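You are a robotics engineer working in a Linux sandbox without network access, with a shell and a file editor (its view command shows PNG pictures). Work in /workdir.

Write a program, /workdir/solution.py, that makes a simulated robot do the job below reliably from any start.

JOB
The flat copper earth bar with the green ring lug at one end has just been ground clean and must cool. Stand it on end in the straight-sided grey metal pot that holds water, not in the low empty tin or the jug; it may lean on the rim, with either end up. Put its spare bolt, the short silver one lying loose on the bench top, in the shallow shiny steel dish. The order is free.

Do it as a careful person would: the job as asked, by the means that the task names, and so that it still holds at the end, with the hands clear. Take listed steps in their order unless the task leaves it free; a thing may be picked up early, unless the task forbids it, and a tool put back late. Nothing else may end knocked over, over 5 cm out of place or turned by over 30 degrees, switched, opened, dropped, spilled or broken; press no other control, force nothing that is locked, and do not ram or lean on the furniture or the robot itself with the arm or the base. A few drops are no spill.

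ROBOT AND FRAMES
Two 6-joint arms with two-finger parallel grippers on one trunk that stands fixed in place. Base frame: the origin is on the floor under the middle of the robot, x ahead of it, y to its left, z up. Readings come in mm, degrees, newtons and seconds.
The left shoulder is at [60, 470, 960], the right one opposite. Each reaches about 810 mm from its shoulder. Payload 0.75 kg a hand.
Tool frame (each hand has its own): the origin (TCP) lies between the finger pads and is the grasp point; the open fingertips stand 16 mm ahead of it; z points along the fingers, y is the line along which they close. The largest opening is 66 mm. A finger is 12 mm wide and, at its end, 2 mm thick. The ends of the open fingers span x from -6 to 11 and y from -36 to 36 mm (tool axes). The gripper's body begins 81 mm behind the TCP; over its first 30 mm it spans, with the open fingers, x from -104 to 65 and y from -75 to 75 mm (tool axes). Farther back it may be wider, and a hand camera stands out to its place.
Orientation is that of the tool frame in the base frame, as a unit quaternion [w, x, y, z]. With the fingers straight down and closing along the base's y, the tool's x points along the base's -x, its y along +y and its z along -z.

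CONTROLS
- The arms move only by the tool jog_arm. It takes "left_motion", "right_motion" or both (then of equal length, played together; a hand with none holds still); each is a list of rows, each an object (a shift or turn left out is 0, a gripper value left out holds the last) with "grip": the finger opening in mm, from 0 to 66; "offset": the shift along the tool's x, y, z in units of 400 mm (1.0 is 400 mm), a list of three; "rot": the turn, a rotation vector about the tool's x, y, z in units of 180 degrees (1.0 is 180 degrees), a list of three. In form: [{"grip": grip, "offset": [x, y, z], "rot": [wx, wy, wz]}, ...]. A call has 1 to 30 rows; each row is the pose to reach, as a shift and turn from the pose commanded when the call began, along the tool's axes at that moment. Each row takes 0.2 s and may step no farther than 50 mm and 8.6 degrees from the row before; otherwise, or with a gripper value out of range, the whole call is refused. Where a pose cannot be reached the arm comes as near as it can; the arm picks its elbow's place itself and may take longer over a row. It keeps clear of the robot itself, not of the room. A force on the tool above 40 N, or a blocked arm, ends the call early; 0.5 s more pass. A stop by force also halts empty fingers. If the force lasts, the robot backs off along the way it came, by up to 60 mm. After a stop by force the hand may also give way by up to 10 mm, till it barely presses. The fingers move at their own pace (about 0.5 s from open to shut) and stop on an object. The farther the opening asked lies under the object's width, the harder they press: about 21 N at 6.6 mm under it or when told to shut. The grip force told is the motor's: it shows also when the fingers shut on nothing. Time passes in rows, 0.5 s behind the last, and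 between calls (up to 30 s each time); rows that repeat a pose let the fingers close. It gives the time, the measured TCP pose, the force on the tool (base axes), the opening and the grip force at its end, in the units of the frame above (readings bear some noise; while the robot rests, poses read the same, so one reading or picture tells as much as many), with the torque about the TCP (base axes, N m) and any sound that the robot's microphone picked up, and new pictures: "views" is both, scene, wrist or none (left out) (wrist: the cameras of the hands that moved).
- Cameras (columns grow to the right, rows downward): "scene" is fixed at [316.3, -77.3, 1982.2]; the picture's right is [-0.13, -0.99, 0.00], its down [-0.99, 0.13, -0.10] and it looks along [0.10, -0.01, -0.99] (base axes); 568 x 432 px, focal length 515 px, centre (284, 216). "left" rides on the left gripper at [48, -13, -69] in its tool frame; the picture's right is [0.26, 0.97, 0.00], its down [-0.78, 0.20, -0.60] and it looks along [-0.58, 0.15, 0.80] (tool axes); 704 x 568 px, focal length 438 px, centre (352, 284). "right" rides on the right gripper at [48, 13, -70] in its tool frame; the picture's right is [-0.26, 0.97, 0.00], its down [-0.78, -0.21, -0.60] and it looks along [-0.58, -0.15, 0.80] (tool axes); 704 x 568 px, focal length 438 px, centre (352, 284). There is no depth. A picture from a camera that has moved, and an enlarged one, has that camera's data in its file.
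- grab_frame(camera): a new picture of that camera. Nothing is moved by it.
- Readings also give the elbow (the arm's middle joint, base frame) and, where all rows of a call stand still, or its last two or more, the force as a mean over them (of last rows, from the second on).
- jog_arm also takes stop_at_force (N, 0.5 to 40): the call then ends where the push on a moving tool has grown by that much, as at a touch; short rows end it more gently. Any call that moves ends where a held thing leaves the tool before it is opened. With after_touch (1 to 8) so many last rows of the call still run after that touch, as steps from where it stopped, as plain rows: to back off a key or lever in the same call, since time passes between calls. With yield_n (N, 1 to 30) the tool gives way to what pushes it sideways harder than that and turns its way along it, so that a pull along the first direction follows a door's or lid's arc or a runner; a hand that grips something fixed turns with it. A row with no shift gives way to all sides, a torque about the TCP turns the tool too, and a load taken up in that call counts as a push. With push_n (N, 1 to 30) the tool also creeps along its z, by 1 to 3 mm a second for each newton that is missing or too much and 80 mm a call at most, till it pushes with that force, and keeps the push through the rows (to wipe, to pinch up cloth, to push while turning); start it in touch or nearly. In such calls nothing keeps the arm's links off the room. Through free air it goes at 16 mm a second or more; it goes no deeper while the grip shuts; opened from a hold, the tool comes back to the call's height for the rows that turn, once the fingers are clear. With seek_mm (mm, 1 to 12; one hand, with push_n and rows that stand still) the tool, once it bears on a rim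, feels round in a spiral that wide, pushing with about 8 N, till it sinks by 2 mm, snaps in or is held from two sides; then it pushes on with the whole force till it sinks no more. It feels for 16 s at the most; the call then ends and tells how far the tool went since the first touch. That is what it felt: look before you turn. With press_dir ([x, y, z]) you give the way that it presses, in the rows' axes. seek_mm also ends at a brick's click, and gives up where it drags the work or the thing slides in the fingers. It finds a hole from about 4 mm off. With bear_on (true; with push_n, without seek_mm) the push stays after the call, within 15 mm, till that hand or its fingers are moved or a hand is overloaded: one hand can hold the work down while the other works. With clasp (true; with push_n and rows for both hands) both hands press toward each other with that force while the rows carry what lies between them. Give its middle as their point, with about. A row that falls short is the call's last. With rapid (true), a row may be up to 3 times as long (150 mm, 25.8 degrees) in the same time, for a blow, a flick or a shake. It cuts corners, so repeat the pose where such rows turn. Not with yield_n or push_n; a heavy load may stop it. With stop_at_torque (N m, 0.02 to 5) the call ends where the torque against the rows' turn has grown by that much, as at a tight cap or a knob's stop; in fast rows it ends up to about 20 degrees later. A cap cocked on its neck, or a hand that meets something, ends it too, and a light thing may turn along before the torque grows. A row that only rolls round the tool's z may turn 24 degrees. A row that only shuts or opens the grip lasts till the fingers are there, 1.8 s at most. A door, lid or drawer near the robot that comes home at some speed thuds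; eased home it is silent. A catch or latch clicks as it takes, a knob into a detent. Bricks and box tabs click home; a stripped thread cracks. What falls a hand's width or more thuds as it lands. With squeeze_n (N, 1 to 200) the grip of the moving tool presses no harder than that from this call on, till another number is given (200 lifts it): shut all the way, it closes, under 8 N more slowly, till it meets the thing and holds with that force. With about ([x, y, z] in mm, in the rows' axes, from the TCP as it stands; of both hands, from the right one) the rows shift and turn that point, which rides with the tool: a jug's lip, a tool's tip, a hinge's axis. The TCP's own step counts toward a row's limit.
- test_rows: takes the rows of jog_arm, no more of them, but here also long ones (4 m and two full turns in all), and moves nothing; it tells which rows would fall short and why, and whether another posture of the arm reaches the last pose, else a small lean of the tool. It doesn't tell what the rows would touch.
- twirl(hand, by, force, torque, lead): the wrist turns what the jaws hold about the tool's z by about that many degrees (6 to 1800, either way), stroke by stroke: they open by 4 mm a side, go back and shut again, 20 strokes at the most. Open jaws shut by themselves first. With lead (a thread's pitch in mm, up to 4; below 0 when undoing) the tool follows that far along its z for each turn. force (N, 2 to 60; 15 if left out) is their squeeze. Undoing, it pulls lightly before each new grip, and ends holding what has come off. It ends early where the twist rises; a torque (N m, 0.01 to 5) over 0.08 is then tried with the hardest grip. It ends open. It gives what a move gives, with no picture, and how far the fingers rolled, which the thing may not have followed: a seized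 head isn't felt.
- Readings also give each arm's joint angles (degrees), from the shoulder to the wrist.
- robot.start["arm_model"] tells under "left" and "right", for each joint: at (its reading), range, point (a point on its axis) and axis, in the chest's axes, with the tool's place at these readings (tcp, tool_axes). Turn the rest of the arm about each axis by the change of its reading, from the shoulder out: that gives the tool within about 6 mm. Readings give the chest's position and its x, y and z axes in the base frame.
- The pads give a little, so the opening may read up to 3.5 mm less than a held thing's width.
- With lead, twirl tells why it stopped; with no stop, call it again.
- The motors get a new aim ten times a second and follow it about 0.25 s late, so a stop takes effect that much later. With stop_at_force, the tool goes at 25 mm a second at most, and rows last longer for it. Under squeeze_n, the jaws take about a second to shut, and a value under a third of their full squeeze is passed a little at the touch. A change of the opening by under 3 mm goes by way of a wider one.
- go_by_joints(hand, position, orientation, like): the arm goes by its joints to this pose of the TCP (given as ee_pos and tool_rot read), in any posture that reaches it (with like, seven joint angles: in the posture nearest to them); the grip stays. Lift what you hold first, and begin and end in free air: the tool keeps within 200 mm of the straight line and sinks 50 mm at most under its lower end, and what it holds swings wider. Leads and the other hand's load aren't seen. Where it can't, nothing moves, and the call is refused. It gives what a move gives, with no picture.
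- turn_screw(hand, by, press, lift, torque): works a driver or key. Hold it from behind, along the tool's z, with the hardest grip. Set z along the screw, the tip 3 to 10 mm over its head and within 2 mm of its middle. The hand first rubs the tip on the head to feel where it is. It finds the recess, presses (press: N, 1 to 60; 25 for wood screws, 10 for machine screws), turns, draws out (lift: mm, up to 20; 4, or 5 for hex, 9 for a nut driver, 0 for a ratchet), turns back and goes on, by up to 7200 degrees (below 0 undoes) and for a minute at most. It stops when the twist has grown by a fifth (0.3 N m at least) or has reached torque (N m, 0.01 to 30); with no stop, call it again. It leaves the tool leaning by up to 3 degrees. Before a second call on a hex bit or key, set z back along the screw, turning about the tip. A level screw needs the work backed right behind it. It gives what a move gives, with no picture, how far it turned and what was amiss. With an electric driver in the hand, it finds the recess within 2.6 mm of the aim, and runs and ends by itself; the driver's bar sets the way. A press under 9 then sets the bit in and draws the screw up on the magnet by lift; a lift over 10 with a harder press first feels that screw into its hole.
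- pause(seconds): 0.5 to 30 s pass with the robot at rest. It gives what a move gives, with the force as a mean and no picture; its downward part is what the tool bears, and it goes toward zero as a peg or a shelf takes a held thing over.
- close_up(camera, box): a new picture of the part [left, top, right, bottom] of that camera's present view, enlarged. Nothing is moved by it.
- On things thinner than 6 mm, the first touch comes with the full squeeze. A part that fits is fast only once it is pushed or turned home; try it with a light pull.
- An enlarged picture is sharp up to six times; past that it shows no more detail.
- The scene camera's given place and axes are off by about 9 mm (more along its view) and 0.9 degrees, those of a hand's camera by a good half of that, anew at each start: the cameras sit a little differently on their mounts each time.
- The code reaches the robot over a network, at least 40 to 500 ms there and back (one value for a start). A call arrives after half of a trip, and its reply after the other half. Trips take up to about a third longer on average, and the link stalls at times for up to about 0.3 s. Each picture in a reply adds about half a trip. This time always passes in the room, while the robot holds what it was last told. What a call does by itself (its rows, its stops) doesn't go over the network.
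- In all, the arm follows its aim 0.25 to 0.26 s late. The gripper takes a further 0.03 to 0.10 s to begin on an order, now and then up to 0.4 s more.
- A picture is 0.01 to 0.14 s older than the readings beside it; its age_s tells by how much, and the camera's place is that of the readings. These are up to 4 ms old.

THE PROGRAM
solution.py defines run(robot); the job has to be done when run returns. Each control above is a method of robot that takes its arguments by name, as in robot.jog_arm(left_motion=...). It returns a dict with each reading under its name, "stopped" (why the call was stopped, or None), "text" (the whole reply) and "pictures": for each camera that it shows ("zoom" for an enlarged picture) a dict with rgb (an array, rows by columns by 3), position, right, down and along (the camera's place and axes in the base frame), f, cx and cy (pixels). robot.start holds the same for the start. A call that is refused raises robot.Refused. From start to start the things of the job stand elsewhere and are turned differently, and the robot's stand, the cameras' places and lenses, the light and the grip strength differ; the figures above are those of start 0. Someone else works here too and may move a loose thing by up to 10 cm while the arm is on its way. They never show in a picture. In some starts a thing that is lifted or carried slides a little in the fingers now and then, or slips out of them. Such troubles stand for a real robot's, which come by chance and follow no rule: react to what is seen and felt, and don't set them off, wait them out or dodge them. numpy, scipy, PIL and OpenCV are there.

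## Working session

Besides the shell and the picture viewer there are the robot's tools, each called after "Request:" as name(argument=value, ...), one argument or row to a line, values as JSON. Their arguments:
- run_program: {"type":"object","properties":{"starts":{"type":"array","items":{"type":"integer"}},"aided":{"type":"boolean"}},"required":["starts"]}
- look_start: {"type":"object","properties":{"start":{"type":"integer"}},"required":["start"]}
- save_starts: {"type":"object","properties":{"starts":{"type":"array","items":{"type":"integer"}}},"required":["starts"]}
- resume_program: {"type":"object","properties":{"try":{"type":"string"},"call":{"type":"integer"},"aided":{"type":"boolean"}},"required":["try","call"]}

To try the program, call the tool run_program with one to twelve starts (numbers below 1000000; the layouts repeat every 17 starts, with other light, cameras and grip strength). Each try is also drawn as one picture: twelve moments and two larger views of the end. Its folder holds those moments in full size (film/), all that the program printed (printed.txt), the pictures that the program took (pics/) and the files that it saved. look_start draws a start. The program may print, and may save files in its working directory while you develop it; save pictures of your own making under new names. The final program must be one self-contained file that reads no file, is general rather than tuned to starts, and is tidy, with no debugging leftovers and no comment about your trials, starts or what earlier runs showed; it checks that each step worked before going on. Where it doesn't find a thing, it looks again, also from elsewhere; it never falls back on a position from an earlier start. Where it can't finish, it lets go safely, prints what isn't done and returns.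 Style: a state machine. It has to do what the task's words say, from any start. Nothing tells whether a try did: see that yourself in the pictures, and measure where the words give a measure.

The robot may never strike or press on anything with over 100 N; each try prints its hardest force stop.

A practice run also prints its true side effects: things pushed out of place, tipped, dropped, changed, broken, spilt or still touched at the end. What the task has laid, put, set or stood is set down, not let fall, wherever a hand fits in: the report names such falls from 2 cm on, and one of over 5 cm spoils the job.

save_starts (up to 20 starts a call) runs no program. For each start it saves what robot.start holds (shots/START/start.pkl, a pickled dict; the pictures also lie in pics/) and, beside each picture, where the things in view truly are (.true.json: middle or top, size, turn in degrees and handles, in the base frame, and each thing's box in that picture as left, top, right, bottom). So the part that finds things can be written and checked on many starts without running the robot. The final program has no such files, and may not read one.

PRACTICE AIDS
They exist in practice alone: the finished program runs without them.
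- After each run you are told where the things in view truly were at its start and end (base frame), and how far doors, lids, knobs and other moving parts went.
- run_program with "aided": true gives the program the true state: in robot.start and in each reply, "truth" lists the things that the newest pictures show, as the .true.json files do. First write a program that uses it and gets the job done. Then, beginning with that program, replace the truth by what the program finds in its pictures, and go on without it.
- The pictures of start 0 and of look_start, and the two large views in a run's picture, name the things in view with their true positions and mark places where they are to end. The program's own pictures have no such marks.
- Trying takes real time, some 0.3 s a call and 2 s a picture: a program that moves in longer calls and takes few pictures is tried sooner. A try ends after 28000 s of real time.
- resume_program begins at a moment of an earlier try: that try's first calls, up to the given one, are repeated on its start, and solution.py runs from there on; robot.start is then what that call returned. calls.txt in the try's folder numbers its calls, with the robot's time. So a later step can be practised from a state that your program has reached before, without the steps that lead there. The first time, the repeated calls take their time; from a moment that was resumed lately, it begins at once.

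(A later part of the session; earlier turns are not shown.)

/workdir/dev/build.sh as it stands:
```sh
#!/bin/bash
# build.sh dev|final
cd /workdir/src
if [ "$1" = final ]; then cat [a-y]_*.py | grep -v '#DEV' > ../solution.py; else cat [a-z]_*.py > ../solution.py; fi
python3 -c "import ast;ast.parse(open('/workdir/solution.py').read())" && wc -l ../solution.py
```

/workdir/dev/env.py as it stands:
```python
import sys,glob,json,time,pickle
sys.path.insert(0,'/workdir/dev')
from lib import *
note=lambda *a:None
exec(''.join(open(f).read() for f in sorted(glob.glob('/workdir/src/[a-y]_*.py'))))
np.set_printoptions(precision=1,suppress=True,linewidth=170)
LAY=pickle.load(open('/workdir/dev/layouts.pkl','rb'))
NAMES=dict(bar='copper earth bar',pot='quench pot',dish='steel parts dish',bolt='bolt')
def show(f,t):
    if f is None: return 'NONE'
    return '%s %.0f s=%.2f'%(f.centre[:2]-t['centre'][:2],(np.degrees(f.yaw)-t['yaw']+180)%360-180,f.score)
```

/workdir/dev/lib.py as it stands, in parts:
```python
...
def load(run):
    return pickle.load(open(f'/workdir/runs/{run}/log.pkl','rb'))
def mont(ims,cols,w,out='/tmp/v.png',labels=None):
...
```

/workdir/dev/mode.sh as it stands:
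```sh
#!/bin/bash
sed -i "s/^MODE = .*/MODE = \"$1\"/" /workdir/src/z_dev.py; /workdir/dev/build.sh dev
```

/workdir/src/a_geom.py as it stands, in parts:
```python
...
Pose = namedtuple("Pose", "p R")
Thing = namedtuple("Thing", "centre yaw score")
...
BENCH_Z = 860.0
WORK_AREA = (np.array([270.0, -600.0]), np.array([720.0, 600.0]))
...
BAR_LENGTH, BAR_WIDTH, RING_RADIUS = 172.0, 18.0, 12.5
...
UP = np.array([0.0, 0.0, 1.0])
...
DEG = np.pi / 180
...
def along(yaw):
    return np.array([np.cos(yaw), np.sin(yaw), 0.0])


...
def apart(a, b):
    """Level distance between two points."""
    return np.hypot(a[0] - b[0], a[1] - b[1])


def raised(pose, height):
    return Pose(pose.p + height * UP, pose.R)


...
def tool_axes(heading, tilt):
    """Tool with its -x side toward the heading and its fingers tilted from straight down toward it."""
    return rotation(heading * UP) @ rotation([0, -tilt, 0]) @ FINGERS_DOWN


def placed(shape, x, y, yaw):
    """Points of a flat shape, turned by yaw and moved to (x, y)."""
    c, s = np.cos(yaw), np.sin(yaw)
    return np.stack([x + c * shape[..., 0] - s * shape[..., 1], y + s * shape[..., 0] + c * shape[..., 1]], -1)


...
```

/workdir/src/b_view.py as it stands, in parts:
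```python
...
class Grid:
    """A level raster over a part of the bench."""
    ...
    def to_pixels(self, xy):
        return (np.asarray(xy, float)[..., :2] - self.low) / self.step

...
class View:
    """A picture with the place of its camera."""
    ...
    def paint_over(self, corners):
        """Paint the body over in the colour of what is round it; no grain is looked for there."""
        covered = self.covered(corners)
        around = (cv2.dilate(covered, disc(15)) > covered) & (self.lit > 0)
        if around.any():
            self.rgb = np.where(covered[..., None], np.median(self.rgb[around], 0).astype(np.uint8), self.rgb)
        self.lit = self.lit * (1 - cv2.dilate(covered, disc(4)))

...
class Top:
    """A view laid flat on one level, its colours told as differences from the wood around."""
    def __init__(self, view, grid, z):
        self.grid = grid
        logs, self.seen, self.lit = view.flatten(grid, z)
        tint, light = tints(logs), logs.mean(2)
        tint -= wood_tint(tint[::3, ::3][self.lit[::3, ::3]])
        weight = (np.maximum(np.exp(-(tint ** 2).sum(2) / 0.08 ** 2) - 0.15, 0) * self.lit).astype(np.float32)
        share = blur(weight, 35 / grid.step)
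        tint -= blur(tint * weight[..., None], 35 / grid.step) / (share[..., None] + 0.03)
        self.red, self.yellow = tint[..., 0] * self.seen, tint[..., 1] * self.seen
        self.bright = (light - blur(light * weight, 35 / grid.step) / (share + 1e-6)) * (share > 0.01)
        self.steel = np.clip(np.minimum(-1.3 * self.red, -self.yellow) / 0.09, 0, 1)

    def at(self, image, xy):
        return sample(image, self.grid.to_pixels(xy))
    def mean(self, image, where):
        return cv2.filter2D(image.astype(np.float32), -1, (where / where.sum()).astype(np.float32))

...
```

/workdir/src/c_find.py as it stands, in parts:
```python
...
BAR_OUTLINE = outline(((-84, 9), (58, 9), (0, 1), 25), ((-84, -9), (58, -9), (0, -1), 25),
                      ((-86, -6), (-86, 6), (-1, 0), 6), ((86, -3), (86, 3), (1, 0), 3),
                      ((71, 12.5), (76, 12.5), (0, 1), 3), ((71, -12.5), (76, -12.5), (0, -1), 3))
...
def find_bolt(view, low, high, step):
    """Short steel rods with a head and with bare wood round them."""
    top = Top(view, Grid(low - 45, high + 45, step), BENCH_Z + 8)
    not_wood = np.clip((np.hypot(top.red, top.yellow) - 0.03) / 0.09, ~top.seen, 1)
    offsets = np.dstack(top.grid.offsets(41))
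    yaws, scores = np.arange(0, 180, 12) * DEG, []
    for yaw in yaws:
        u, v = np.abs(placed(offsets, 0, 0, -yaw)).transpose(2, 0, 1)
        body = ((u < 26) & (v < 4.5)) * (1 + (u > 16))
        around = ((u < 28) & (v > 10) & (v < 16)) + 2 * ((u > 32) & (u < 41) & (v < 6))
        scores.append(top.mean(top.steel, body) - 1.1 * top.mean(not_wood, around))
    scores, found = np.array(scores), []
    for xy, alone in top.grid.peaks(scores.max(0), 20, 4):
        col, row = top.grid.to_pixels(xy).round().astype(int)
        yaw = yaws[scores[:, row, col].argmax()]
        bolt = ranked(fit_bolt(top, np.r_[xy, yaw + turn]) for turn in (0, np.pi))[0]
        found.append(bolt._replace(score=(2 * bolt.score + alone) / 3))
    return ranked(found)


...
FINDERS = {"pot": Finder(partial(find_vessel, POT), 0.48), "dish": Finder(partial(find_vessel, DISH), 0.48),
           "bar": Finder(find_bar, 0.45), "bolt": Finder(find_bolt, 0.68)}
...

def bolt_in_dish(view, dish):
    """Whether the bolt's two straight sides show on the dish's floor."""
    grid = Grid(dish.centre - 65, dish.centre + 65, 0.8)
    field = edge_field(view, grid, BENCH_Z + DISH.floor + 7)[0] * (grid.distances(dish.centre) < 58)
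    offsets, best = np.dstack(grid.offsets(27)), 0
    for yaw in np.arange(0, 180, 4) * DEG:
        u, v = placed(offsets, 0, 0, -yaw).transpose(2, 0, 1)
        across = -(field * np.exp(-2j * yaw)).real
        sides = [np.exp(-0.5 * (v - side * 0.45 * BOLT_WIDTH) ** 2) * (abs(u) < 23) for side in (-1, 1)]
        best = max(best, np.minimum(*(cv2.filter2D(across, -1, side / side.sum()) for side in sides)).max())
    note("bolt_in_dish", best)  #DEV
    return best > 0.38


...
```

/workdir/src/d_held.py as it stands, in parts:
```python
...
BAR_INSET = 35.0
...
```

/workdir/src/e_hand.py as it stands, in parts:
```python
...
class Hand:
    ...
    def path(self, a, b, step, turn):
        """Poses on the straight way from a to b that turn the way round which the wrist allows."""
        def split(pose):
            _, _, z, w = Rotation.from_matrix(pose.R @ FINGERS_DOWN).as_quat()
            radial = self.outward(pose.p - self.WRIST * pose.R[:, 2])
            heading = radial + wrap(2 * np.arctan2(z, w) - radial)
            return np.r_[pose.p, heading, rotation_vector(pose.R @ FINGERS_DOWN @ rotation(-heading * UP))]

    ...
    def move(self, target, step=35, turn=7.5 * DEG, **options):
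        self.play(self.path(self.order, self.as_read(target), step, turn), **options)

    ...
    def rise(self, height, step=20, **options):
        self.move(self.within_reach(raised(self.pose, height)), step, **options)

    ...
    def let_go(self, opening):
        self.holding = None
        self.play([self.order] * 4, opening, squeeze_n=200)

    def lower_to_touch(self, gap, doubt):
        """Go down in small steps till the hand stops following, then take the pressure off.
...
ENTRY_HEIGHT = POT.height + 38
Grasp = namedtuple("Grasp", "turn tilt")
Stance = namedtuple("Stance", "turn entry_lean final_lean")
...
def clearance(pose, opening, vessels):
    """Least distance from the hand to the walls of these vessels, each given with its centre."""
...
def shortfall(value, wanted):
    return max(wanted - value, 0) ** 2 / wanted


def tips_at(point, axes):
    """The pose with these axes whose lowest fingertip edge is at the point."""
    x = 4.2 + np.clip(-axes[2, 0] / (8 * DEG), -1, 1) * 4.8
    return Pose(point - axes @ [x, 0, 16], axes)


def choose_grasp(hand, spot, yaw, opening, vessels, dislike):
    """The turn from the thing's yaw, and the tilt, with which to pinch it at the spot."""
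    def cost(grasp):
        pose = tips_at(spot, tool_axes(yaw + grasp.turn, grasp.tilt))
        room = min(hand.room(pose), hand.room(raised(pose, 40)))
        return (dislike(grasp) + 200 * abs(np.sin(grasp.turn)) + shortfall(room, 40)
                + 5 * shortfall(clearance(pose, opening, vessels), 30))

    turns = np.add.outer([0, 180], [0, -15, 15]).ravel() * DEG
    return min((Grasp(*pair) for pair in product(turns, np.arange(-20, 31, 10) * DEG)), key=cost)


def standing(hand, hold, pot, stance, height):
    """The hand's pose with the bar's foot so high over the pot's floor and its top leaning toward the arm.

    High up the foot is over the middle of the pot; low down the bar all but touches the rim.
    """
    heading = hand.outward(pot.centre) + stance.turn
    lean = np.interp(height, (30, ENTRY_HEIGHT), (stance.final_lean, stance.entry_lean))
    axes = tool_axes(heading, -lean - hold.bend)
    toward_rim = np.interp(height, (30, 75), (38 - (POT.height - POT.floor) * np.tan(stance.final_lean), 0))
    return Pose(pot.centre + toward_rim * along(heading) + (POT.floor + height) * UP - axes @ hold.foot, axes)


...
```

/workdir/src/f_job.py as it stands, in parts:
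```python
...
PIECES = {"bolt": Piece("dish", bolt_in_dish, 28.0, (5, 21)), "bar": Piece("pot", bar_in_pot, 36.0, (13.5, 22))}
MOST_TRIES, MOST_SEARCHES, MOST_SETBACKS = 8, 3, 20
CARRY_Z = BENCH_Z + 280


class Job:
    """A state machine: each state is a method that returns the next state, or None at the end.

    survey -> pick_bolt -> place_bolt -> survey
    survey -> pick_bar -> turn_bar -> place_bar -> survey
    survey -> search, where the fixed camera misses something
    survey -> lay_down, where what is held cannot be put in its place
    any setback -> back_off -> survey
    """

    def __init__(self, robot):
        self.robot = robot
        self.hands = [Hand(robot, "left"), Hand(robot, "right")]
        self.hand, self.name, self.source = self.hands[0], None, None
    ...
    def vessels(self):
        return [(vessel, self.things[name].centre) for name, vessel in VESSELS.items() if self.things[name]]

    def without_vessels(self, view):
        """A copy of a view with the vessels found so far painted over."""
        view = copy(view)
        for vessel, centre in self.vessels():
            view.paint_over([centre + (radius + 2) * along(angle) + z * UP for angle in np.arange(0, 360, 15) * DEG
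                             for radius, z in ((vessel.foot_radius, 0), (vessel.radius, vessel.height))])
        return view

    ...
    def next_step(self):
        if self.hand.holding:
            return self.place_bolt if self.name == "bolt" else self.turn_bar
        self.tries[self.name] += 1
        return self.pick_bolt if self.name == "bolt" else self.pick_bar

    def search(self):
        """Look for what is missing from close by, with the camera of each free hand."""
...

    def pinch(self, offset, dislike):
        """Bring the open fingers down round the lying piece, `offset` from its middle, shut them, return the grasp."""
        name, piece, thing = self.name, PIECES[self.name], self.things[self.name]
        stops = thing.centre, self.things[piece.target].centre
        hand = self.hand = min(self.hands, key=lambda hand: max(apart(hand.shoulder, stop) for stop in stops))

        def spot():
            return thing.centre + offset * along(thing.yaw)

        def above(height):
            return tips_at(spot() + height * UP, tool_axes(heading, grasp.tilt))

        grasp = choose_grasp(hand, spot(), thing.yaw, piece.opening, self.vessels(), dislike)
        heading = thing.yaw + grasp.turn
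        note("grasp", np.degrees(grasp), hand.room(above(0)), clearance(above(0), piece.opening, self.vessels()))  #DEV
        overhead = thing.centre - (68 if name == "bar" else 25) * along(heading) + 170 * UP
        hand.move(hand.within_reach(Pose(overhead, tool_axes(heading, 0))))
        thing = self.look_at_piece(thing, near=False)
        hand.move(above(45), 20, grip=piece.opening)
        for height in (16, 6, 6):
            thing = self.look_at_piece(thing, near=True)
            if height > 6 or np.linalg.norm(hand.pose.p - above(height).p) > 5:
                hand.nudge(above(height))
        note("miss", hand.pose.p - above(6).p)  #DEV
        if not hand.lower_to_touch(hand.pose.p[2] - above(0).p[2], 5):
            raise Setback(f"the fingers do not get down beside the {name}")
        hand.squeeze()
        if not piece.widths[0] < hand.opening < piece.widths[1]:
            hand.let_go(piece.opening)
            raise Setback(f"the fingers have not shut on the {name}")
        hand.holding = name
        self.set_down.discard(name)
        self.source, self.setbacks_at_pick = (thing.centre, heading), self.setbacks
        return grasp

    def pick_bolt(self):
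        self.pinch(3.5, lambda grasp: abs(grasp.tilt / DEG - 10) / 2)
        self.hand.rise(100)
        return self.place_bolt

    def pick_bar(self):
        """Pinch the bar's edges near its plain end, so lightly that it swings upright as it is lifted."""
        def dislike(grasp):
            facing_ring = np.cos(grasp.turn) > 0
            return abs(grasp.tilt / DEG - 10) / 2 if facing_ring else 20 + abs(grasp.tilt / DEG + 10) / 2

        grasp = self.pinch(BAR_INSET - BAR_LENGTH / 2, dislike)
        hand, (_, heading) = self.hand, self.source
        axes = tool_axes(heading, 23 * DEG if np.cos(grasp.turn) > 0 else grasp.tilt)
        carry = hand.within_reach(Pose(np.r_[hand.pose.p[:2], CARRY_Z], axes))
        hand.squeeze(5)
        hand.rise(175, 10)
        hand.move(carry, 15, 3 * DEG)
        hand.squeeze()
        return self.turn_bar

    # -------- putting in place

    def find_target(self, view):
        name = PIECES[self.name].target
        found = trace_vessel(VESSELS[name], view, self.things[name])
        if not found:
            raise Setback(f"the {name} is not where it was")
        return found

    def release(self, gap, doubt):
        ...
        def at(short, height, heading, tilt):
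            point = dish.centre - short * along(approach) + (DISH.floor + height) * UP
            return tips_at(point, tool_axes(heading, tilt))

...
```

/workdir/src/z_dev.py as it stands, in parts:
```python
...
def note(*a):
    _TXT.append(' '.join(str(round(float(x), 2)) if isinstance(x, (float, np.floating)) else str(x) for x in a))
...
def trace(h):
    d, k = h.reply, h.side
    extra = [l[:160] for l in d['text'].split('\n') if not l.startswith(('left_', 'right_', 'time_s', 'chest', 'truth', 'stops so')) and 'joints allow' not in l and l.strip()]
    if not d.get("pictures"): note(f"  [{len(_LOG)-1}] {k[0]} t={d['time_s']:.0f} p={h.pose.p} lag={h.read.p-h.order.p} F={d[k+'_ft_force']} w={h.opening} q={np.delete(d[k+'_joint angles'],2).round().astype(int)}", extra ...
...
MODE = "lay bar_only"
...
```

```bash
cd /workdir; grep -E "^==|^find bar|SETBACK|grasp|touch|miss|again" runs/029_start42/trace.txt | cut -c1-150 | head -90; echo; grep -B5 "SETBACK.*\(left the\|slipped\|stopped\)" runs/029_start42/trace.txt | cut -c1-260 | head -80
```

```text
== survey
find bar [(array([390., 406.]), 77, 0.88)]
== pick_bar
grasp [ 0. 10.] 125.99 29.33
find bar [(array([390., 406.]), 77, 0.84)]
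again [-0.1  0.3  0. ] -0.32 0.82
again [-4.4  5.4  0. ] -0.1 0.3
SETBACK the bar is not where it was
== back_off
== survey
find bar [(array([343., 321.]), 75, 0.86)]
== pick_bar
grasp [180.  30.] 114.97 14.4
find bar [(array([344., 323.]), 76, 0.83)]
again [0.9 1.4 0. ] -0.59 0.81
again [-1.5 -0.3  0. ] 1.15 0.82
again [ 1.5 -0.4  0. ] -1.16 0.83
miss [-0.1 -1.   1.2]
touch 1.94
SETBACK the left arm was stopped: stopped in row 12 (left hand): the held thing left the tool; the commanded pose is now the measured one
== back_off
SETBACK the bar has slipped out of the fingers
== back_off
== survey
find bar [(array([335., 311.]), 76, 0.85)]
== pick_bar
grasp [195.  30.] 82.93 15.98
find bar [(array([336., 314.]), 76, 0.74)]
again [-1.5 -0.5  0. ] 0.41 0.68
again [1.3 0.2 0. ] -1.48 0.83
again [-2.5 -0.   0. ] 2.73 0.81
miss [-0.3 -0.5  0.4]
touch 1.47
SETBACK the left arm was stopped: stopped in row 11 (left hand): the held thing left the tool; the commanded pose is now the measured one
== back_off
SETBACK the bar has slipped out of the fingers
== back_off
== survey
find bar [(array([315., 302.]), 91, 0.84)]
== pick_bar
grasp [180.  30.] 79.09 9.53
find bar [(array([315., 303.]), 91, 0.75)]
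again [-1.   1.2  0. ] 0.71 0.84
again [5.4 0.6 0. ] -2.37 0.51
again [-3.7 -0.9  0. ] 1.59 0.86
miss [ 1.  -0.8 -2.2]
touch 0.7
SETBACK the bar has slipped out of the fingers
== back_off
== survey
find bar [(array([314., 304.]), 91, 0.83)]
== pick_bar
grasp [180.  30.] 79.33 12.05
find bar [(array([314., 306.]), 91, 0.8)]
again [1.2 1.9 0. ] -1.09 0.71
again [2.2 0.1 0. ] 1.84 0.47
SETBACK the bar is not where it was
== back_off
== survey
find bar [(array([314., 304.]), 91, 0.83)]
== pick_bar
grasp [180.  30.] 78.92 12.0
find bar [(array([314., 309.]), 92, 0.73)]
again [ 5.5 -2.   0. ] -4.55 0.63
again [3.1 0.2 0. ] -3.24 0.62
again [0.5 0.  0. ] -0.13 0.64
miss [ 0.3 -0.5 -0.8]
touch 1.03
SETBACK the left arm was stopped: stopped in row 11 (left hand): the held thing left the tool; the commanded pose is now the measured one
== back_off
SETBACK the bar has slipped out of the fingers
== back_off
== survey
find bar [(array([314., 299.]), 96, 0.79)]
== pick_bar
grasp [180.  30.] 69.53 8.54
find bar [(array([315., 299.]), 96, 0.71)]
again [ 1.8 -0.3  0. ] -2.3 0.82
again [ 0.1 -0.4  0. ] -0.65 0.83
again [-1.1 -0.   0. ] 1.52 0.83
miss [-1.5 -0.3 -0.6]
touch 1.94
SETBACK the left arm was stopped: stopped in row 11 (left hand): the held thing left the tool; the commanded pose is now the measured one
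== back_off
SETBACK the bar has slipped out of the fingers
== back_off
== survey
== search
find bar []
find bar []

  [41] l t=71 p=[331.7 273.3 880.6] lag=[ 2.7 -2.4  5.3] F=[1.3, 2.6, 7.6] w=35.8 q=[  16    3  131   38   50 -112] 
touch 1.94
  [42] l t=72 p=[333.  273.5 880.5] lag=[ 4.  -2.2  5.2] F=[8.1, 1.1, 7.7] w=17.3 q=[  16    3  131   38   50 -112] 
  [43] l t=74 p=[332.8 273.5 880.4] lag=[ 3.8 -2.2  5.1] F=[1.1, -0.3, 7.0] w=17.7 q=[  16    3  131   38   50 -112] 
  [44] l t=77 p=[330.7 275.3 963.3] lag=[0. 0. 0.] F=[1.0, 0.0, 7.2] w=8.0 q=[  16   -7  123   31   66 -100] ['stopped in row 12 (left hand): the held thing left the tool; the commanded pose is now the measured one']
SETBACK the left arm was stopped: stopped in row 12 (left hand): the held thing left the tool; the commanded pose is now the measured one
== back_off
  [45] l t=79 p=[ 332.7  274.4 1127.8] lag=[  2.   -0.9 -12.2] F=[-3.1, 0.2, -8.8] w=0.1 q=[ 16 -11  95  28  95 -83] 
SETBACK the bar has slipped out of the fingers
--
  [69] l t=115 p=[322.9 264.1 880.2] lag=[ 0.1 -1.6 -1.9] F=[-2.0, 2.0, 1.7] w=36.9 q=[  19   -2  137   43   40 -100] 
touch 1.47
  [70] l t=117 p=[323.  264.4 880.3] lag=[ 0.2 -1.3 -1.8] F=[-3.2, 0.5, 1.2] w=17.2 q=[ 19  -2 137  43  40 -99] 
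  [71] l t=118 p=[322.2 264.7 880.5] lag=[-0.6 -1.  -1.6] F=[-6.2, 1.1, -0.2] w=17.5 q=[ 19  -2 137  43  41 -99] 
  [72] l t=121 p=[320.4 265.8 958.8] lag=[0. 0. 0.] F=[0.9, 1.2, 7.3] w=5.3 q=[ 19 -12 129  32  56 -83] ['stopped in row 11 (left hand): the held thing left the tool; the commanded pose is now the measured one']
SETBACK the left arm was stopped: stopped in row 11 (left hand): the held thing left the tool; the commanded pose is now the measured one
== back_off
  [73] l t=124 p=[ 321.6  265.7 1127.1] lag=[  1.2  -0.1 -12.9] F=[-1.9, -1.2, -8.0] w=0.0 q=[ 19 -17 100  27  87 -66] 
SETBACK the bar has slipped out of the fingers
--
  [97] l t=159 p=[319.2 252.6 879.4] lag=[-2.  -1.1 -1.8] F=[-6.1, 4.7, 6.1] w=35.7 q=[ 22  -2 137  43  39 -97] 
touch 0.7
  [98] l t=160 p=[320.9 253.1 879.5] lag=[-0.3 -0.6 -1.7] F=[1.4, 3.1, 7.2] w=17.4 q=[ 22  -2 137  42  39 -96] 
  [99] l t=162 p=[320.8 252.3 879.6] lag=[-0.4 -1.4 -1.6] F=[-0.9, 0.5, 5.2] w=17.9 q=[ 22  -2 137  43  39 -97] 
  [100] l t=164 p=[318.5 254.  948. ] lag=[0. 0. 0.] F=[0.3, 0.4, 6.2] w=0.3 q=[ 22 -11 130  32  52 -82] ['stopped in row 10 (left hand): the held thing left the tool; the commanded pose is now the measured one']
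SETBACK the bar has slipped out of the fingers
--
  [141] l t=229 p=[317.5 256.1 879.7] lag=[-0.4 -0.1 -2.5] F=[-1.1, 1.5, 3.8] w=36.1 q=[ 22  -3 138  44  38 -98] 
touch 1.03
  [142] l t=230 p=[317.6 256.3 879.9] lag=[-0.3  0.1 -2.3] F=[1.4, -0.8, 4.5] w=17.2 q=[ 22  -3 138  44  38 -98] 
  [143] l t=232 p=[317.6 256.3 879.9] lag=[-0.3  0.1 -2.3] F=[-0.9, 0.1, 3.1] w=17.5 q=[ 22  -3 138  44  38 -98] 
  [144] l t=235 p=[314.7 256.4 957.1] lag=[0. 0. 0.] F=[-0.5, 0.1, 6.7] w=12.1 q=[ 22 -13 130  32  54 -81] ['stopped in row 11 (left hand): the held thing left the tool; the commanded pose is now the measured one']
SETBACK the left arm was stopped: stopped in row 11 (left hand): the held thing left the tool; the commanded pose is now the measured one
== back_off
  [145] l t=237 p=[ 315.7  255.8 1126.6] lag=[  1.   -0.6 -13.4] F=[-2.2, -0.1, -8.3] w=0.0 q=[ 22 -18 101  25  85 -62] 
SETBACK the bar has slipped out of the fingers
--
  [169] l t=273 p=[319.6 247.6 880.6] lag=[ 1.6  0.1 -1.3] F=[-3.7, 3.7, 5.9] w=36.0 q=[ 24  -3 138  44  35 -92] 
touch 1.94
  [170] l t=275 p=[319.8 247.5 880.7] lag=[ 1.8  0.  -1.2] F=[3.3, 1.3, 7.3] w=17.1 q=[ 24  -3 138  44  35 -92] 
  [171] l t=276 p=[319.6 247.5 880.6] lag=[ 1.6  0.  -1.3] F=[2.5, 1.5, 8.6] w=17.6 q=[ 24  -3 138  44  35 -92] 
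  [172] l t=279 p=[316.9 248.7 954.8] lag=[0. 0. 0.] F=[0.6, -0.7, 7.4] w=4.0 q=[ 24 -13 131  31  50 -74] ['heard: thud', 'stopped in row 11 (left hand): the held thing left the tool; the commanded pose is now the measured one']
SETBACK the left arm was stopped: stopped in row 11 (left hand): the held thing left the tool; the commanded pose is now the measured one
== back_off
  [173] l t=282 p=[ 318.7  248.5 1129.6] lag=[  1.8  -0.2 -10.4] F=[-2.3, 1.7, -8.3] w=0.0 q=[ 24 -18 100  23  83 -56] 
SETBACK the bar has slipped out of the fingers
```

View /workdir/runs/029_start42/film.png

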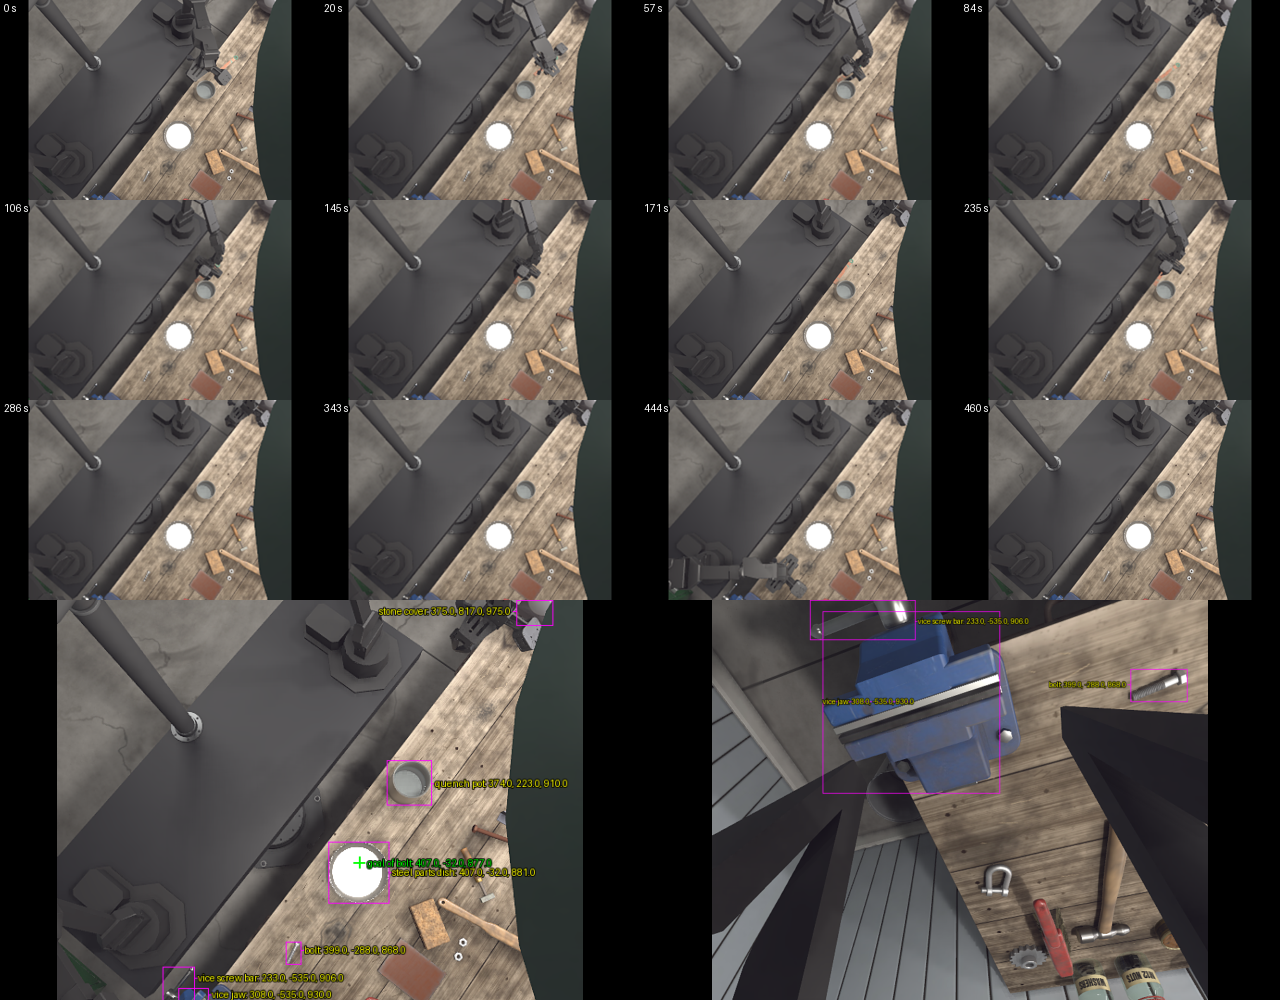

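```bash
cd /workdir; cat > dev/t_lifts.py <<'E'
import glob,re,sys
rows=[]
for d in sorted(glob.glob('/workdir/runs/0*')):
    n=int(d.split('/')[-1][:3])
    if n<int(sys.argv[1]): continue
    try: T=open(d+'/trace.txt').read()
    except: continue
    blocks=T.split('\n== '); k=0
    for i,b in enumerate(blocks):
        if not b.startswith('pick_bar') or '\ntouch' not in b: continue
        g=re.search(r'grasp \[([^]]*)\]',b)[1].split(); t=float(re.search(r'touch (\S+)',b)[1])
        after=b.split('\ntouch')[1]
        zs=[float(m[1].split()[2]) for m in re.finditer(r'p=\[([^]]*)\]',after)]
        ws=re.findall(r' w=(\S+)',after)
        slip='SETBACK' in after
        nxt=[x.split('\n')[0] for x in blocks[i+1:i+3] if 'SETBACK' in x and ('slipped' in x or 'left the tool' in x)]
        rows.append((g[0],g[1],d[14:],k,t,'SLIP at %d'%(zs[-1]-zs[0]) if slip else ('later '+nxt[0] if nxt else ''),ws[:4])); k+=1
for r in sorted(rows,key=lambda r:(float(r[0]),float(r[1]))): print(*r)
E
python3 dev/t_lifts.py 12
```

```text
0. -20. 015_start47 0 3.76 SLIP at 54 ['17.7', '17.7', '9.4']
0. -20. 029_start47 0 4.84 SLIP at 51 ['17.5', '17.8', '5.7']
0. 10. 012_start34 0 2.37  ['17.4', '17.7', '17.7', '17.3']
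0. 10. 012_start35 0 0.02  ['17.2', '17.9', '17.9', '17.0']
0. 10. 012_start37 0 3.08  ['17.4', '18.1', '18.1', '17.2']
0. 10. 012_start38 0 1.83  ['17.3', '18.0', '17.9', '17.6']
0. 10. 012_start39 0 2.54  ['17.3', '17.8', '17.7', '17.0']
0. 10. 015_start40 0 1.19  ['17.0', '17.7', '17.7', '17.8']
0. 10. 015_start41 0 2.92 SLIP at 0 ['23.8']
0. 10. 015_start41 1 3.26 SLIP at 0 ['26.2']
0. 10. 015_start41 2 2.97  ['17.3', '17.8', '17.8', '17.8']
0. 10. 015_start42 0 1.81  ['17.5', '17.7', '17.7', '17.7']
0. 10. 015_start44 0 1.94  ['17.2', '17.8', '17.8', '17.9']
0. 10. 015_start46 0 2.85  ['17.3', '17.8', '17.8', '17.8']
0. 10. 015_start48 0 2.54  ['17.2', '17.8', '17.8', '17.9']
0. 10. 015_start50 0 2.93 SLIP at 90 ['17.2', '17.6', '0.0']
0. 10. 015_start50 1 2.94  ['17.5', '18.0', '17.7', '17.7']
0. 10. 018_start43 0 1.95  ['17.7', '17.6', '17.6', '17.7']
0. 10. 018_start49 0 1.45  ['17.2', '17.8', '17.8', '17.9']
0. 10. 018_start52 0 1.61  ['17.3', '17.7', '17.7', '17.8']
0. 10. 018_start58 0 2.62  ['17.3', '17.8', '17.8', '17.9']
0. 10. 018_start59 0 2.66  ['17.5', '18.1', '18.0', '18.1']
0. 10. 018_start63 0 2.91 SLIP at 164 ['17.4', '17.4', '0.0']
0. 10. 018_start63 1 2.68  ['17.6', '17.8', '17.8', '17.9']
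0. 10. 028_start52 0 -0.11  ['17.5', '17.7', '17.7', '17.8']
0. 10. 028_start52 1 0.07  ['17.2', '17.8', '17.8', '17.9']
0. 10. 029_start45 2 2.98  ['17.3', '17.8', '17.8', '17.9']
0. 10. 029_start47 2 2.6  ['17.3', '17.9', '17.8', '17.9']
0. 10. 029_start50 0 2.38 SLIP at 119 ['17.2', '17.8', '0.0']
0. 10. 029_start50 1 2.04  ['17.3', '17.4', '17.4', '17.4']
0. 10. 029_start50 2 2.24  ['17.0', '17.6', '17.7', '17.7']
0. 20. 012_start2 0 0.76  ['17.2', '17.6', '17.6', '17.4']
0. 20. 018_start53 0 2.84  ['17.6', '17.8', '17.8', '17.8']
0. 20. 028_start53 0 2.43  ['17.1', '17.8', '17.8', '17.8']
0. 20. 028_start53 1 2.32 SLIP at 69 ['17.1', '17.7', '0.2']
0. 20. 028_start53 2 2.43  ['17.0', '17.8', '17.7', '17.7']
180. -10. 018_start45 0 4.62  ['17.3', '17.8', '17.6', '17.6']
180. -10. 019_start45 0 3.42  ['17.0', '17.7', '17.7', '17.7']
180. -10. 020_start45 0 3.96  ['17.2', '17.7', '18.0', '18.0']
180. -10. 022_start45 0 3.69 SLIP at 51 ['17.3', '17.7', '0.1']
180. -10. 022_start45 1 3.23  ['17.1', '18.0', '18.0', '18.0']
180. -10. 023_start45 0 3.97  ['17.2', '17.7', '17.7', '17.7']
180. -10. 024_start45 0 5.57 SLIP at 91 ['17.3', '18.1', '0.0']
180. -10. 024_start45 1 5.77  ['17.3', '17.8', '17.8', '17.8']
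180. -10. 028_start45 0 3.21 SLIP at 158 ['16.9', '17.5', '0.2']
180. -10. 029_start45 0 3.94 SLIP at 158 ['17.2', '17.8', '13.0', '0.1']
180. 0. 015_start47 1 2.33  ['17.1', '17.6', '17.5', '17.5']
180. 0. 028_start45 1 2.76  ['16.9', '17.8', '17.8', '17.8']
180. 0. 028_start47 0 2.01  ['17.6', '18.1', '18.0', '18.0']
180. 0. 029_start47 1 2.87  ['17.5', '17.5', '17.5', '17.5']
180. 10. 029_start45 1 3.07  ['17.2', '17.7', '17.7', '17.7']
180. 30. 029_start42 0 1.94 SLIP at 82 ['17.3', '17.7', '8.0']
180. 30. 029_start42 2 0.7 SLIP at 68 ['17.4', '17.9', '0.3']
180. 30. 029_start42 3 1.03 SLIP at 77 ['17.2', '17.5', '12.1']
180. 30. 029_start42 4 1.94 SLIP at 74 ['17.1', '17.6', '4.0']
195. 30. 029_start42 1 1.47 SLIP at 78 ['17.2', '17.5', '5.3']
```

```bash
cd /workdir; cp -r src /tmp/src_bak_029; python3 - <<'E'
p='src/b_view.py'; s=open(p).read()
s=s.replace("""        self.steel = np.clip(np.minimum(-1.3 * self.red, -self.yellow) / 0.09, 0, 1)
""","""        self.steel = np.clip(np.minimum(-1.3 * self.red, -self.yellow) / 0.09, 0, 1)
        self.not_wood = np.clip((np.hypot(self.red, self.yellow) - 0.03) / 0.09, ~self.seen, 1)
""")
open(p,'w').write(s)

p='src/c_find.py'; s=open(p).read()
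s=s.replace("""    not_wood = np.clip((np.hypot(top.red, top.yellow) - 0.03) / 0.09, ~top.seen, 1)
""","").replace("top.mean(not_wood, around)","top.mean(top.not_wood, around)")
s=s.replace('''def bolt_in_dish(''','''def clutter(view, bar, steps):
    """For each step that the bar may be moved by, the share of the bench round its way that is not bare wood."""
    view = copy(view)
    view.paint_over(np.insert(placed(BAR_OUTLINE[0] + 4 * BAR_OUTLINE[1], *bar.centre[:2], bar.yaw), 2, BENCH_Z, 1))
    top = Top(view, Grid(bar.centre - 250, bar.centre + 250, 2.0), BENCH_Z)
    area = np.dstack(np.meshgrid(np.arange(-120, 121, 4.0), np.arange(-40, 41, 4.0)))
    return [np.mean([top.at(top.not_wood, placed(area, *(bar.centre + part * step)[:2], bar.yaw))
                     for part in (0.6, 1)]) for step in steps]


def bolt_in_dish(''')
open(p,'w').write(s)

p='src/e_hand.py'; s=open(p).read()
s=s.replace('Grasp = namedtuple("Grasp", "turn tilt")','Grasp = namedtuple("Grasp", "cost offset turn tilt")')
old=s[s.index("def choose_grasp("):s.index("def standing(")]
new='''def choose_grasp(hand, thing, opening, vessels, offsets, dislike):
    """How far from its middle to pinch a lying thing, at what turn from its yaw and at what tilt."""
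    def rated(offset, turn, tilt):
        pose = tips_at(thing.centre + offset * along(thing.yaw), tool_axes(thing.yaw + turn, tilt))
        room = min(hand.room(pose), hand.room(raised(pose, 40)))
        return Grasp(dislike(offset, np.cos(turn) > 0, tilt / DEG) + 200 * abs(np.sin(turn)) + shortfall(room, 40)
                     + 5 * shortfall(clearance(pose, opening, vessels), 30), offset, turn, tilt)

    turns = np.add.outer([0, 180], [0, -15, 15]).ravel() * DEG
    return min(rated(*way) for way in product(offsets, turns, np.arange(-20, 31, 10) * DEG))


'''
s=s.replace(old,new)
open(p,'w').write(s)

p='src/f_job.py'; s=open(p).read()
s=s.replace("""    survey -> search, where""","""    pick_bar -> move_bar -> back_off, where the bar's plain end cannot be got at
    survey -> search, where""")
s=s.replace("""        self.tries[self.name] += 1
        return self.pick_bolt""","""        self.tries[self.name] += 1
        stops = [self.things[name].centre for name in (self.name, PIECES[self.name].target)]
        self.hand = min(self.hands, key=lambda hand: max(apart(hand.shoulder, stop) for stop in stops))
        return self.pick_bolt""")
old=s[s.index("    def pinch(self"):s.index("        overhead = thing.centre")]
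new='''    def grasp(self, thing, offsets, dislike):
        return choose_grasp(self.hand, thing, PIECES[self.name].opening, self.vessels(), offsets, dislike)

    def end_grasp(self, bar):
        """A grasp near the bar's plain end. Fingers that point toward that end lose the bar as it swings."""
        def dislike(_, facing_ring, tilt):
            toward_ring = tilt if facing_ring else -tilt
            return (0 if facing_ring else 20) + abs(toward_ring - 10) / 2 + min(toward_ring, 0) ** 2 / 3

        return self.grasp(bar, [BAR_INSET - BAR_LENGTH / 2], dislike)

    def pinch(self, grasp):
        """Bring the open fingers down round the lying piece and shut them."""
        hand, name, piece, thing = self.hand, self.name, PIECES[self.name], self.things[self.name]
        heading = thing.yaw + grasp.turn

        def above(height):
            return tips_at(thing.centre + grasp.offset * along(thing.yaw) + height * UP, tool_axes(heading, grasp.tilt))

        note("grasp", np.degrees(grasp[2:]), grasp.cost, grasp.offset, hand.room(above(0)), clearance(above(0), piece.opening, self.vessels()))  #DEV
'''
s=s.replace(old,new)
old=s[s.index("        self.source, self.setbacks_at_pick = "):s.index("        hand, (_, heading) = self.hand, self.source")]
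new='''        self.source, self.setbacks_at_pick = (thing.centre, heading), self.setbacks

    def pick_bolt(self):
        self.pinch(self.grasp(self.things["bolt"], [3.5], lambda offset, facing_head, tilt: abs(tilt - 10) / 2))
        self.hand.rise(100)
        return self.place_bolt

    def pick_bar(self):
        """Pinch the bar's edges near its plain end, so lightly that it swings upright as it is lifted."""
        grasp = self.end_grasp(self.things["bar"])
        if grasp.cost > AWKWARD:
            return self.move_bar
        self.pinch(grasp)
'''
s=s.replace(old,new)
s=s.replace('''    # -------- putting in place
''','''    def move_bar(self):
        """Take the bar near its middle and move it, just over the bench, to a bare and handier place."""
        hand, bar = self.hand, self.things["bar"]
        steps = [length * along(angle) for length in (40, 70, 100) for angle in np.arange(0, 360, 20) * DEG]
        costs = [self.end_grasp(bar._replace(centre=bar.centre + step)).cost + np.linalg.norm(step) / 10 + 600 * share
                 for step, share in zip(steps, clutter(self.scene, bar, steps))]
        step = steps[np.argmin(costs)]
        note("move", step, min(costs))  #DEV
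        self.pinch(self.grasp(bar, (-20, 0, 20, 40), lambda offset, facing_ring, tilt: abs(offset) / 2 + abs(tilt - 5)))
        start = hand.pose
        try:
            hand.move(raised(start, 20), 10)
            hand.move(Pose(start.p + step + 20 * UP, start.R), 10)
            hand.lower_to_touch(hand.pose.p[2] - start.p[2], 8)
        finally:
            hand.let_go(PIECES["bar"].opening)
        return self.back_off

    # -------- putting in place
''')
s=s.replace("CARRY_Z = BENCH_Z + 280\n","CARRY_Z = BENCH_Z + 280\nAWKWARD = 60\n")
open(p,'w').write(s)
E
cat > /tmp/x.py <<'E'
import sys; sys.path.insert(0,'/workdir/dev')
from dishviews import *
class Rb: pass
def job(L):
    r=Rb(); r.start=L[0][1]; j=Job(r); j.name='bar'; return j
j=job(load('029_start42'))
for s in range(17):
    T=LAY[s]
    j.things={k:Thing(np.r_[T[n]['centre'][:2],860.],np.radians(T[n]['yaw']),1) for k,n in NAMES.items()}
    j.name='bar'; j.hand=j.hands[0]; g=j.end_grasp(j.things['bar'])
    rng=np.random.default_rng(s); n=0;m=0
    for _ in range(40):
        b=j.things['bar']; b=Thing(b.centre+rng.uniform(50,100)*along(rng.uniform(0,7)),b.yaw+rng.uniform(-.3,.3),1)
        if min(apart(b.centre+t*along(b.yaw),j.things['pot'].centre) for t in range(-86,87,10))<60: continue
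        m+=1; n+=j.end_grasp(b).cost>AWKWARD
    print(s,round(g.cost),np.degrees(g[2:]),'moved awkward %d/%d'%(n,m))
L=load('029_start42'); ims=[]
for run,which in (('029_start42',1),('029_start42',3),('029_start45',0),('029_start47',0),('029_start50',0),('028_start53',1)):
    L=load(run); j=job(L)
    v=j.scene=View([o for t,o in L if t=='grab_frame'][which]['pictures']['scene']); j.things=dict.fromkeys(FINDERS)
    for name in ('dish','pot','bar'): j.things[name]=FINDERS[name].search(j.without_vessels(v),*WORK_AREA,1.8)[0]
    bar=j.things['bar']; t=time.time()
    steps = [length * along(angle) for length in (40, 70, 100) for angle in np.arange(0, 360, 20) * DEG]
    cl=clutter(v,bar,steps); gc=[j.end_grasp(bar._replace(centre=bar.centre + step)).cost for step in steps]
    costs=np.array(gc)+600*np.array(cl)+np.linalg.norm(steps,axis=1)/10; i=costs.argmin()
    print(run,j.end_grasp(bar),steps[i],cl[i],gc[i],time.time()-t, j.grasp(bar, (-20, 0, 20, 40), lambda offset, facing_ring, tilt: abs(offset) / 2 + abs(tilt - 5)))
    top = Top(v, Grid(bar.centre - 250, bar.centre + 250, 2.0), BENCH_Z)
    im=np.dstack([top.not_wood*255]*3).astype(np.uint8)
    for p in top.grid.to_pixels(placed(BAR_OUTLINE[0],*(bar.centre+steps[i])[:2],bar.yaw)): cv2.circle(im,tuple(p.astype(int).tolist()),1,(255,0,0),-1)
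    ims.append(im)
mont(ims,6,260)
E
python3 /tmp/x.py
```

```text
0 0 [ 0. 10.] moved awkward 0/29
1 0 [ 0. 10.] moved awkward 0/40
2 5 [ 0. 20.] moved awkward 3/37
3 0 [ 0. 10.] moved awkward 0/40
4 0 [ 0. 10.] moved awkward 8/40
5 0 [ 0. 10.] moved awkward 0/40
6 0 [ 0. 10.] moved awkward 0/40
7 0 [ 0. 10.] moved awkward 10/40
8 0 [ 0. 10.] moved awkward 10/38
9 0 [ 0. 10.] moved awkward 0/32
10 0 [ 0. 10.] moved awkward 0/40
11 20 [180. -10.] moved awkward 8/40
12 0 [ 0. 10.] moved awkward 2/40
13 25 [180.   0.] moved awkward 9/40
14 0 [ 0. 10.] moved awkward 0/40
15 1 [ 0. 10.] moved awkward 10/32
16 3 [ 0. 10.] moved awkward 2/40
029_start42 Grasp(cost=np.float64(150.0), offset=-51.0, turn=np.float64(0.0), tilt=np.float64(0.17453292519943295)) [50.  86.6  0. ] 0.036550976 0.03671515549469157 0.65177321434021 Grasp(cost=np.float64(23.491027770283992), offset=0, turn=np.float64(3.141592653589793), tilt=np.float64(0.3490658503988659))
029_start42 Grasp(cost=np.float64(150.0), offset=-51.0, turn=np.float64(0.0), tilt=np.float64(0.17453292519943295)) [50.  86.6  0. ] 0.111695215 11.012602244543451 0.5340280532836914 Grasp(cost=np.float64(25.0), offset=40, turn=np.float64(0.0), tilt=np.float64(0.0))
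029_start45 Grasp(cost=np.float64(20.000000000000025), offset=-51.0, turn=np.float64(3.141592653589793), tilt=np.float64(-0.17453292519943295)) [-6.9 39.4  0. ] 0.007728012 20.000000000000025 0.46955132484436035 Grasp(cost=np.float64(5.000000000000025), offset=0, turn=np.float64(3.141592653589793), tilt=np.float64(0.0))
029_start47 Grasp(cost=np.float64(25.173679456055513), offset=-51.0, turn=np.float64(3.141592653589793), tilt=np.float64(0.0)) [-12.2  68.9   0. ] 0.009349698 5.338411218179202 1.3547673225402832 Grasp(cost=np.float64(5.000000000000025), offset=0, turn=np.float64(3.141592653589793), tilt=np.float64(0.0))
029_start50 Grasp(cost=np.float64(0.04194632064304887), offset=-51.0, turn=np.float64(0.0), tilt=np.float64(0.17453292519943295)) [ 37.6 -13.7   0. ] 0.11915312 0.0 0.7261953353881836 Grasp(cost=np.float64(5.0), offset=0, turn=np.float64(0.0), tilt=np.float64(0.0))
028_start53 Grasp(cost=np.float64(5.0), offset=-51.0, turn=np.float64(0.0), tilt=np.float64(0.3490658503988659)) [-6.9 39.4  0. ] 0.0015076408 0.0 0.6434743404388428 Grasp(cost=np.float64(24.999999999999996), offset=0, turn=np.float64(0.0), tilt=np.float64(0.5235987755982988))
```

View /tmp/v.png

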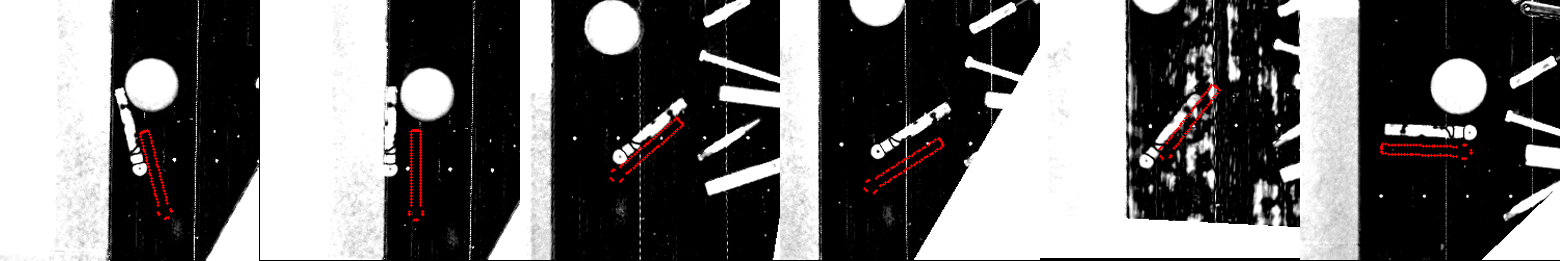

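```bash
cd /workdir; cat >> src/z_dev.py <<'E'
_pick_bar = Job.pick_bar
def pick_bar(self):
    if "hem" in MODE and self.tries["bar"] == 1 and self.things["bar"].centre[1] < 390: return self.move_bar
    return _pick_bar(self)
Job.pick_bar = pick_bar
E
dev/mode.sh "hem bar_only"
```

```text
1272 ../solution.py
```

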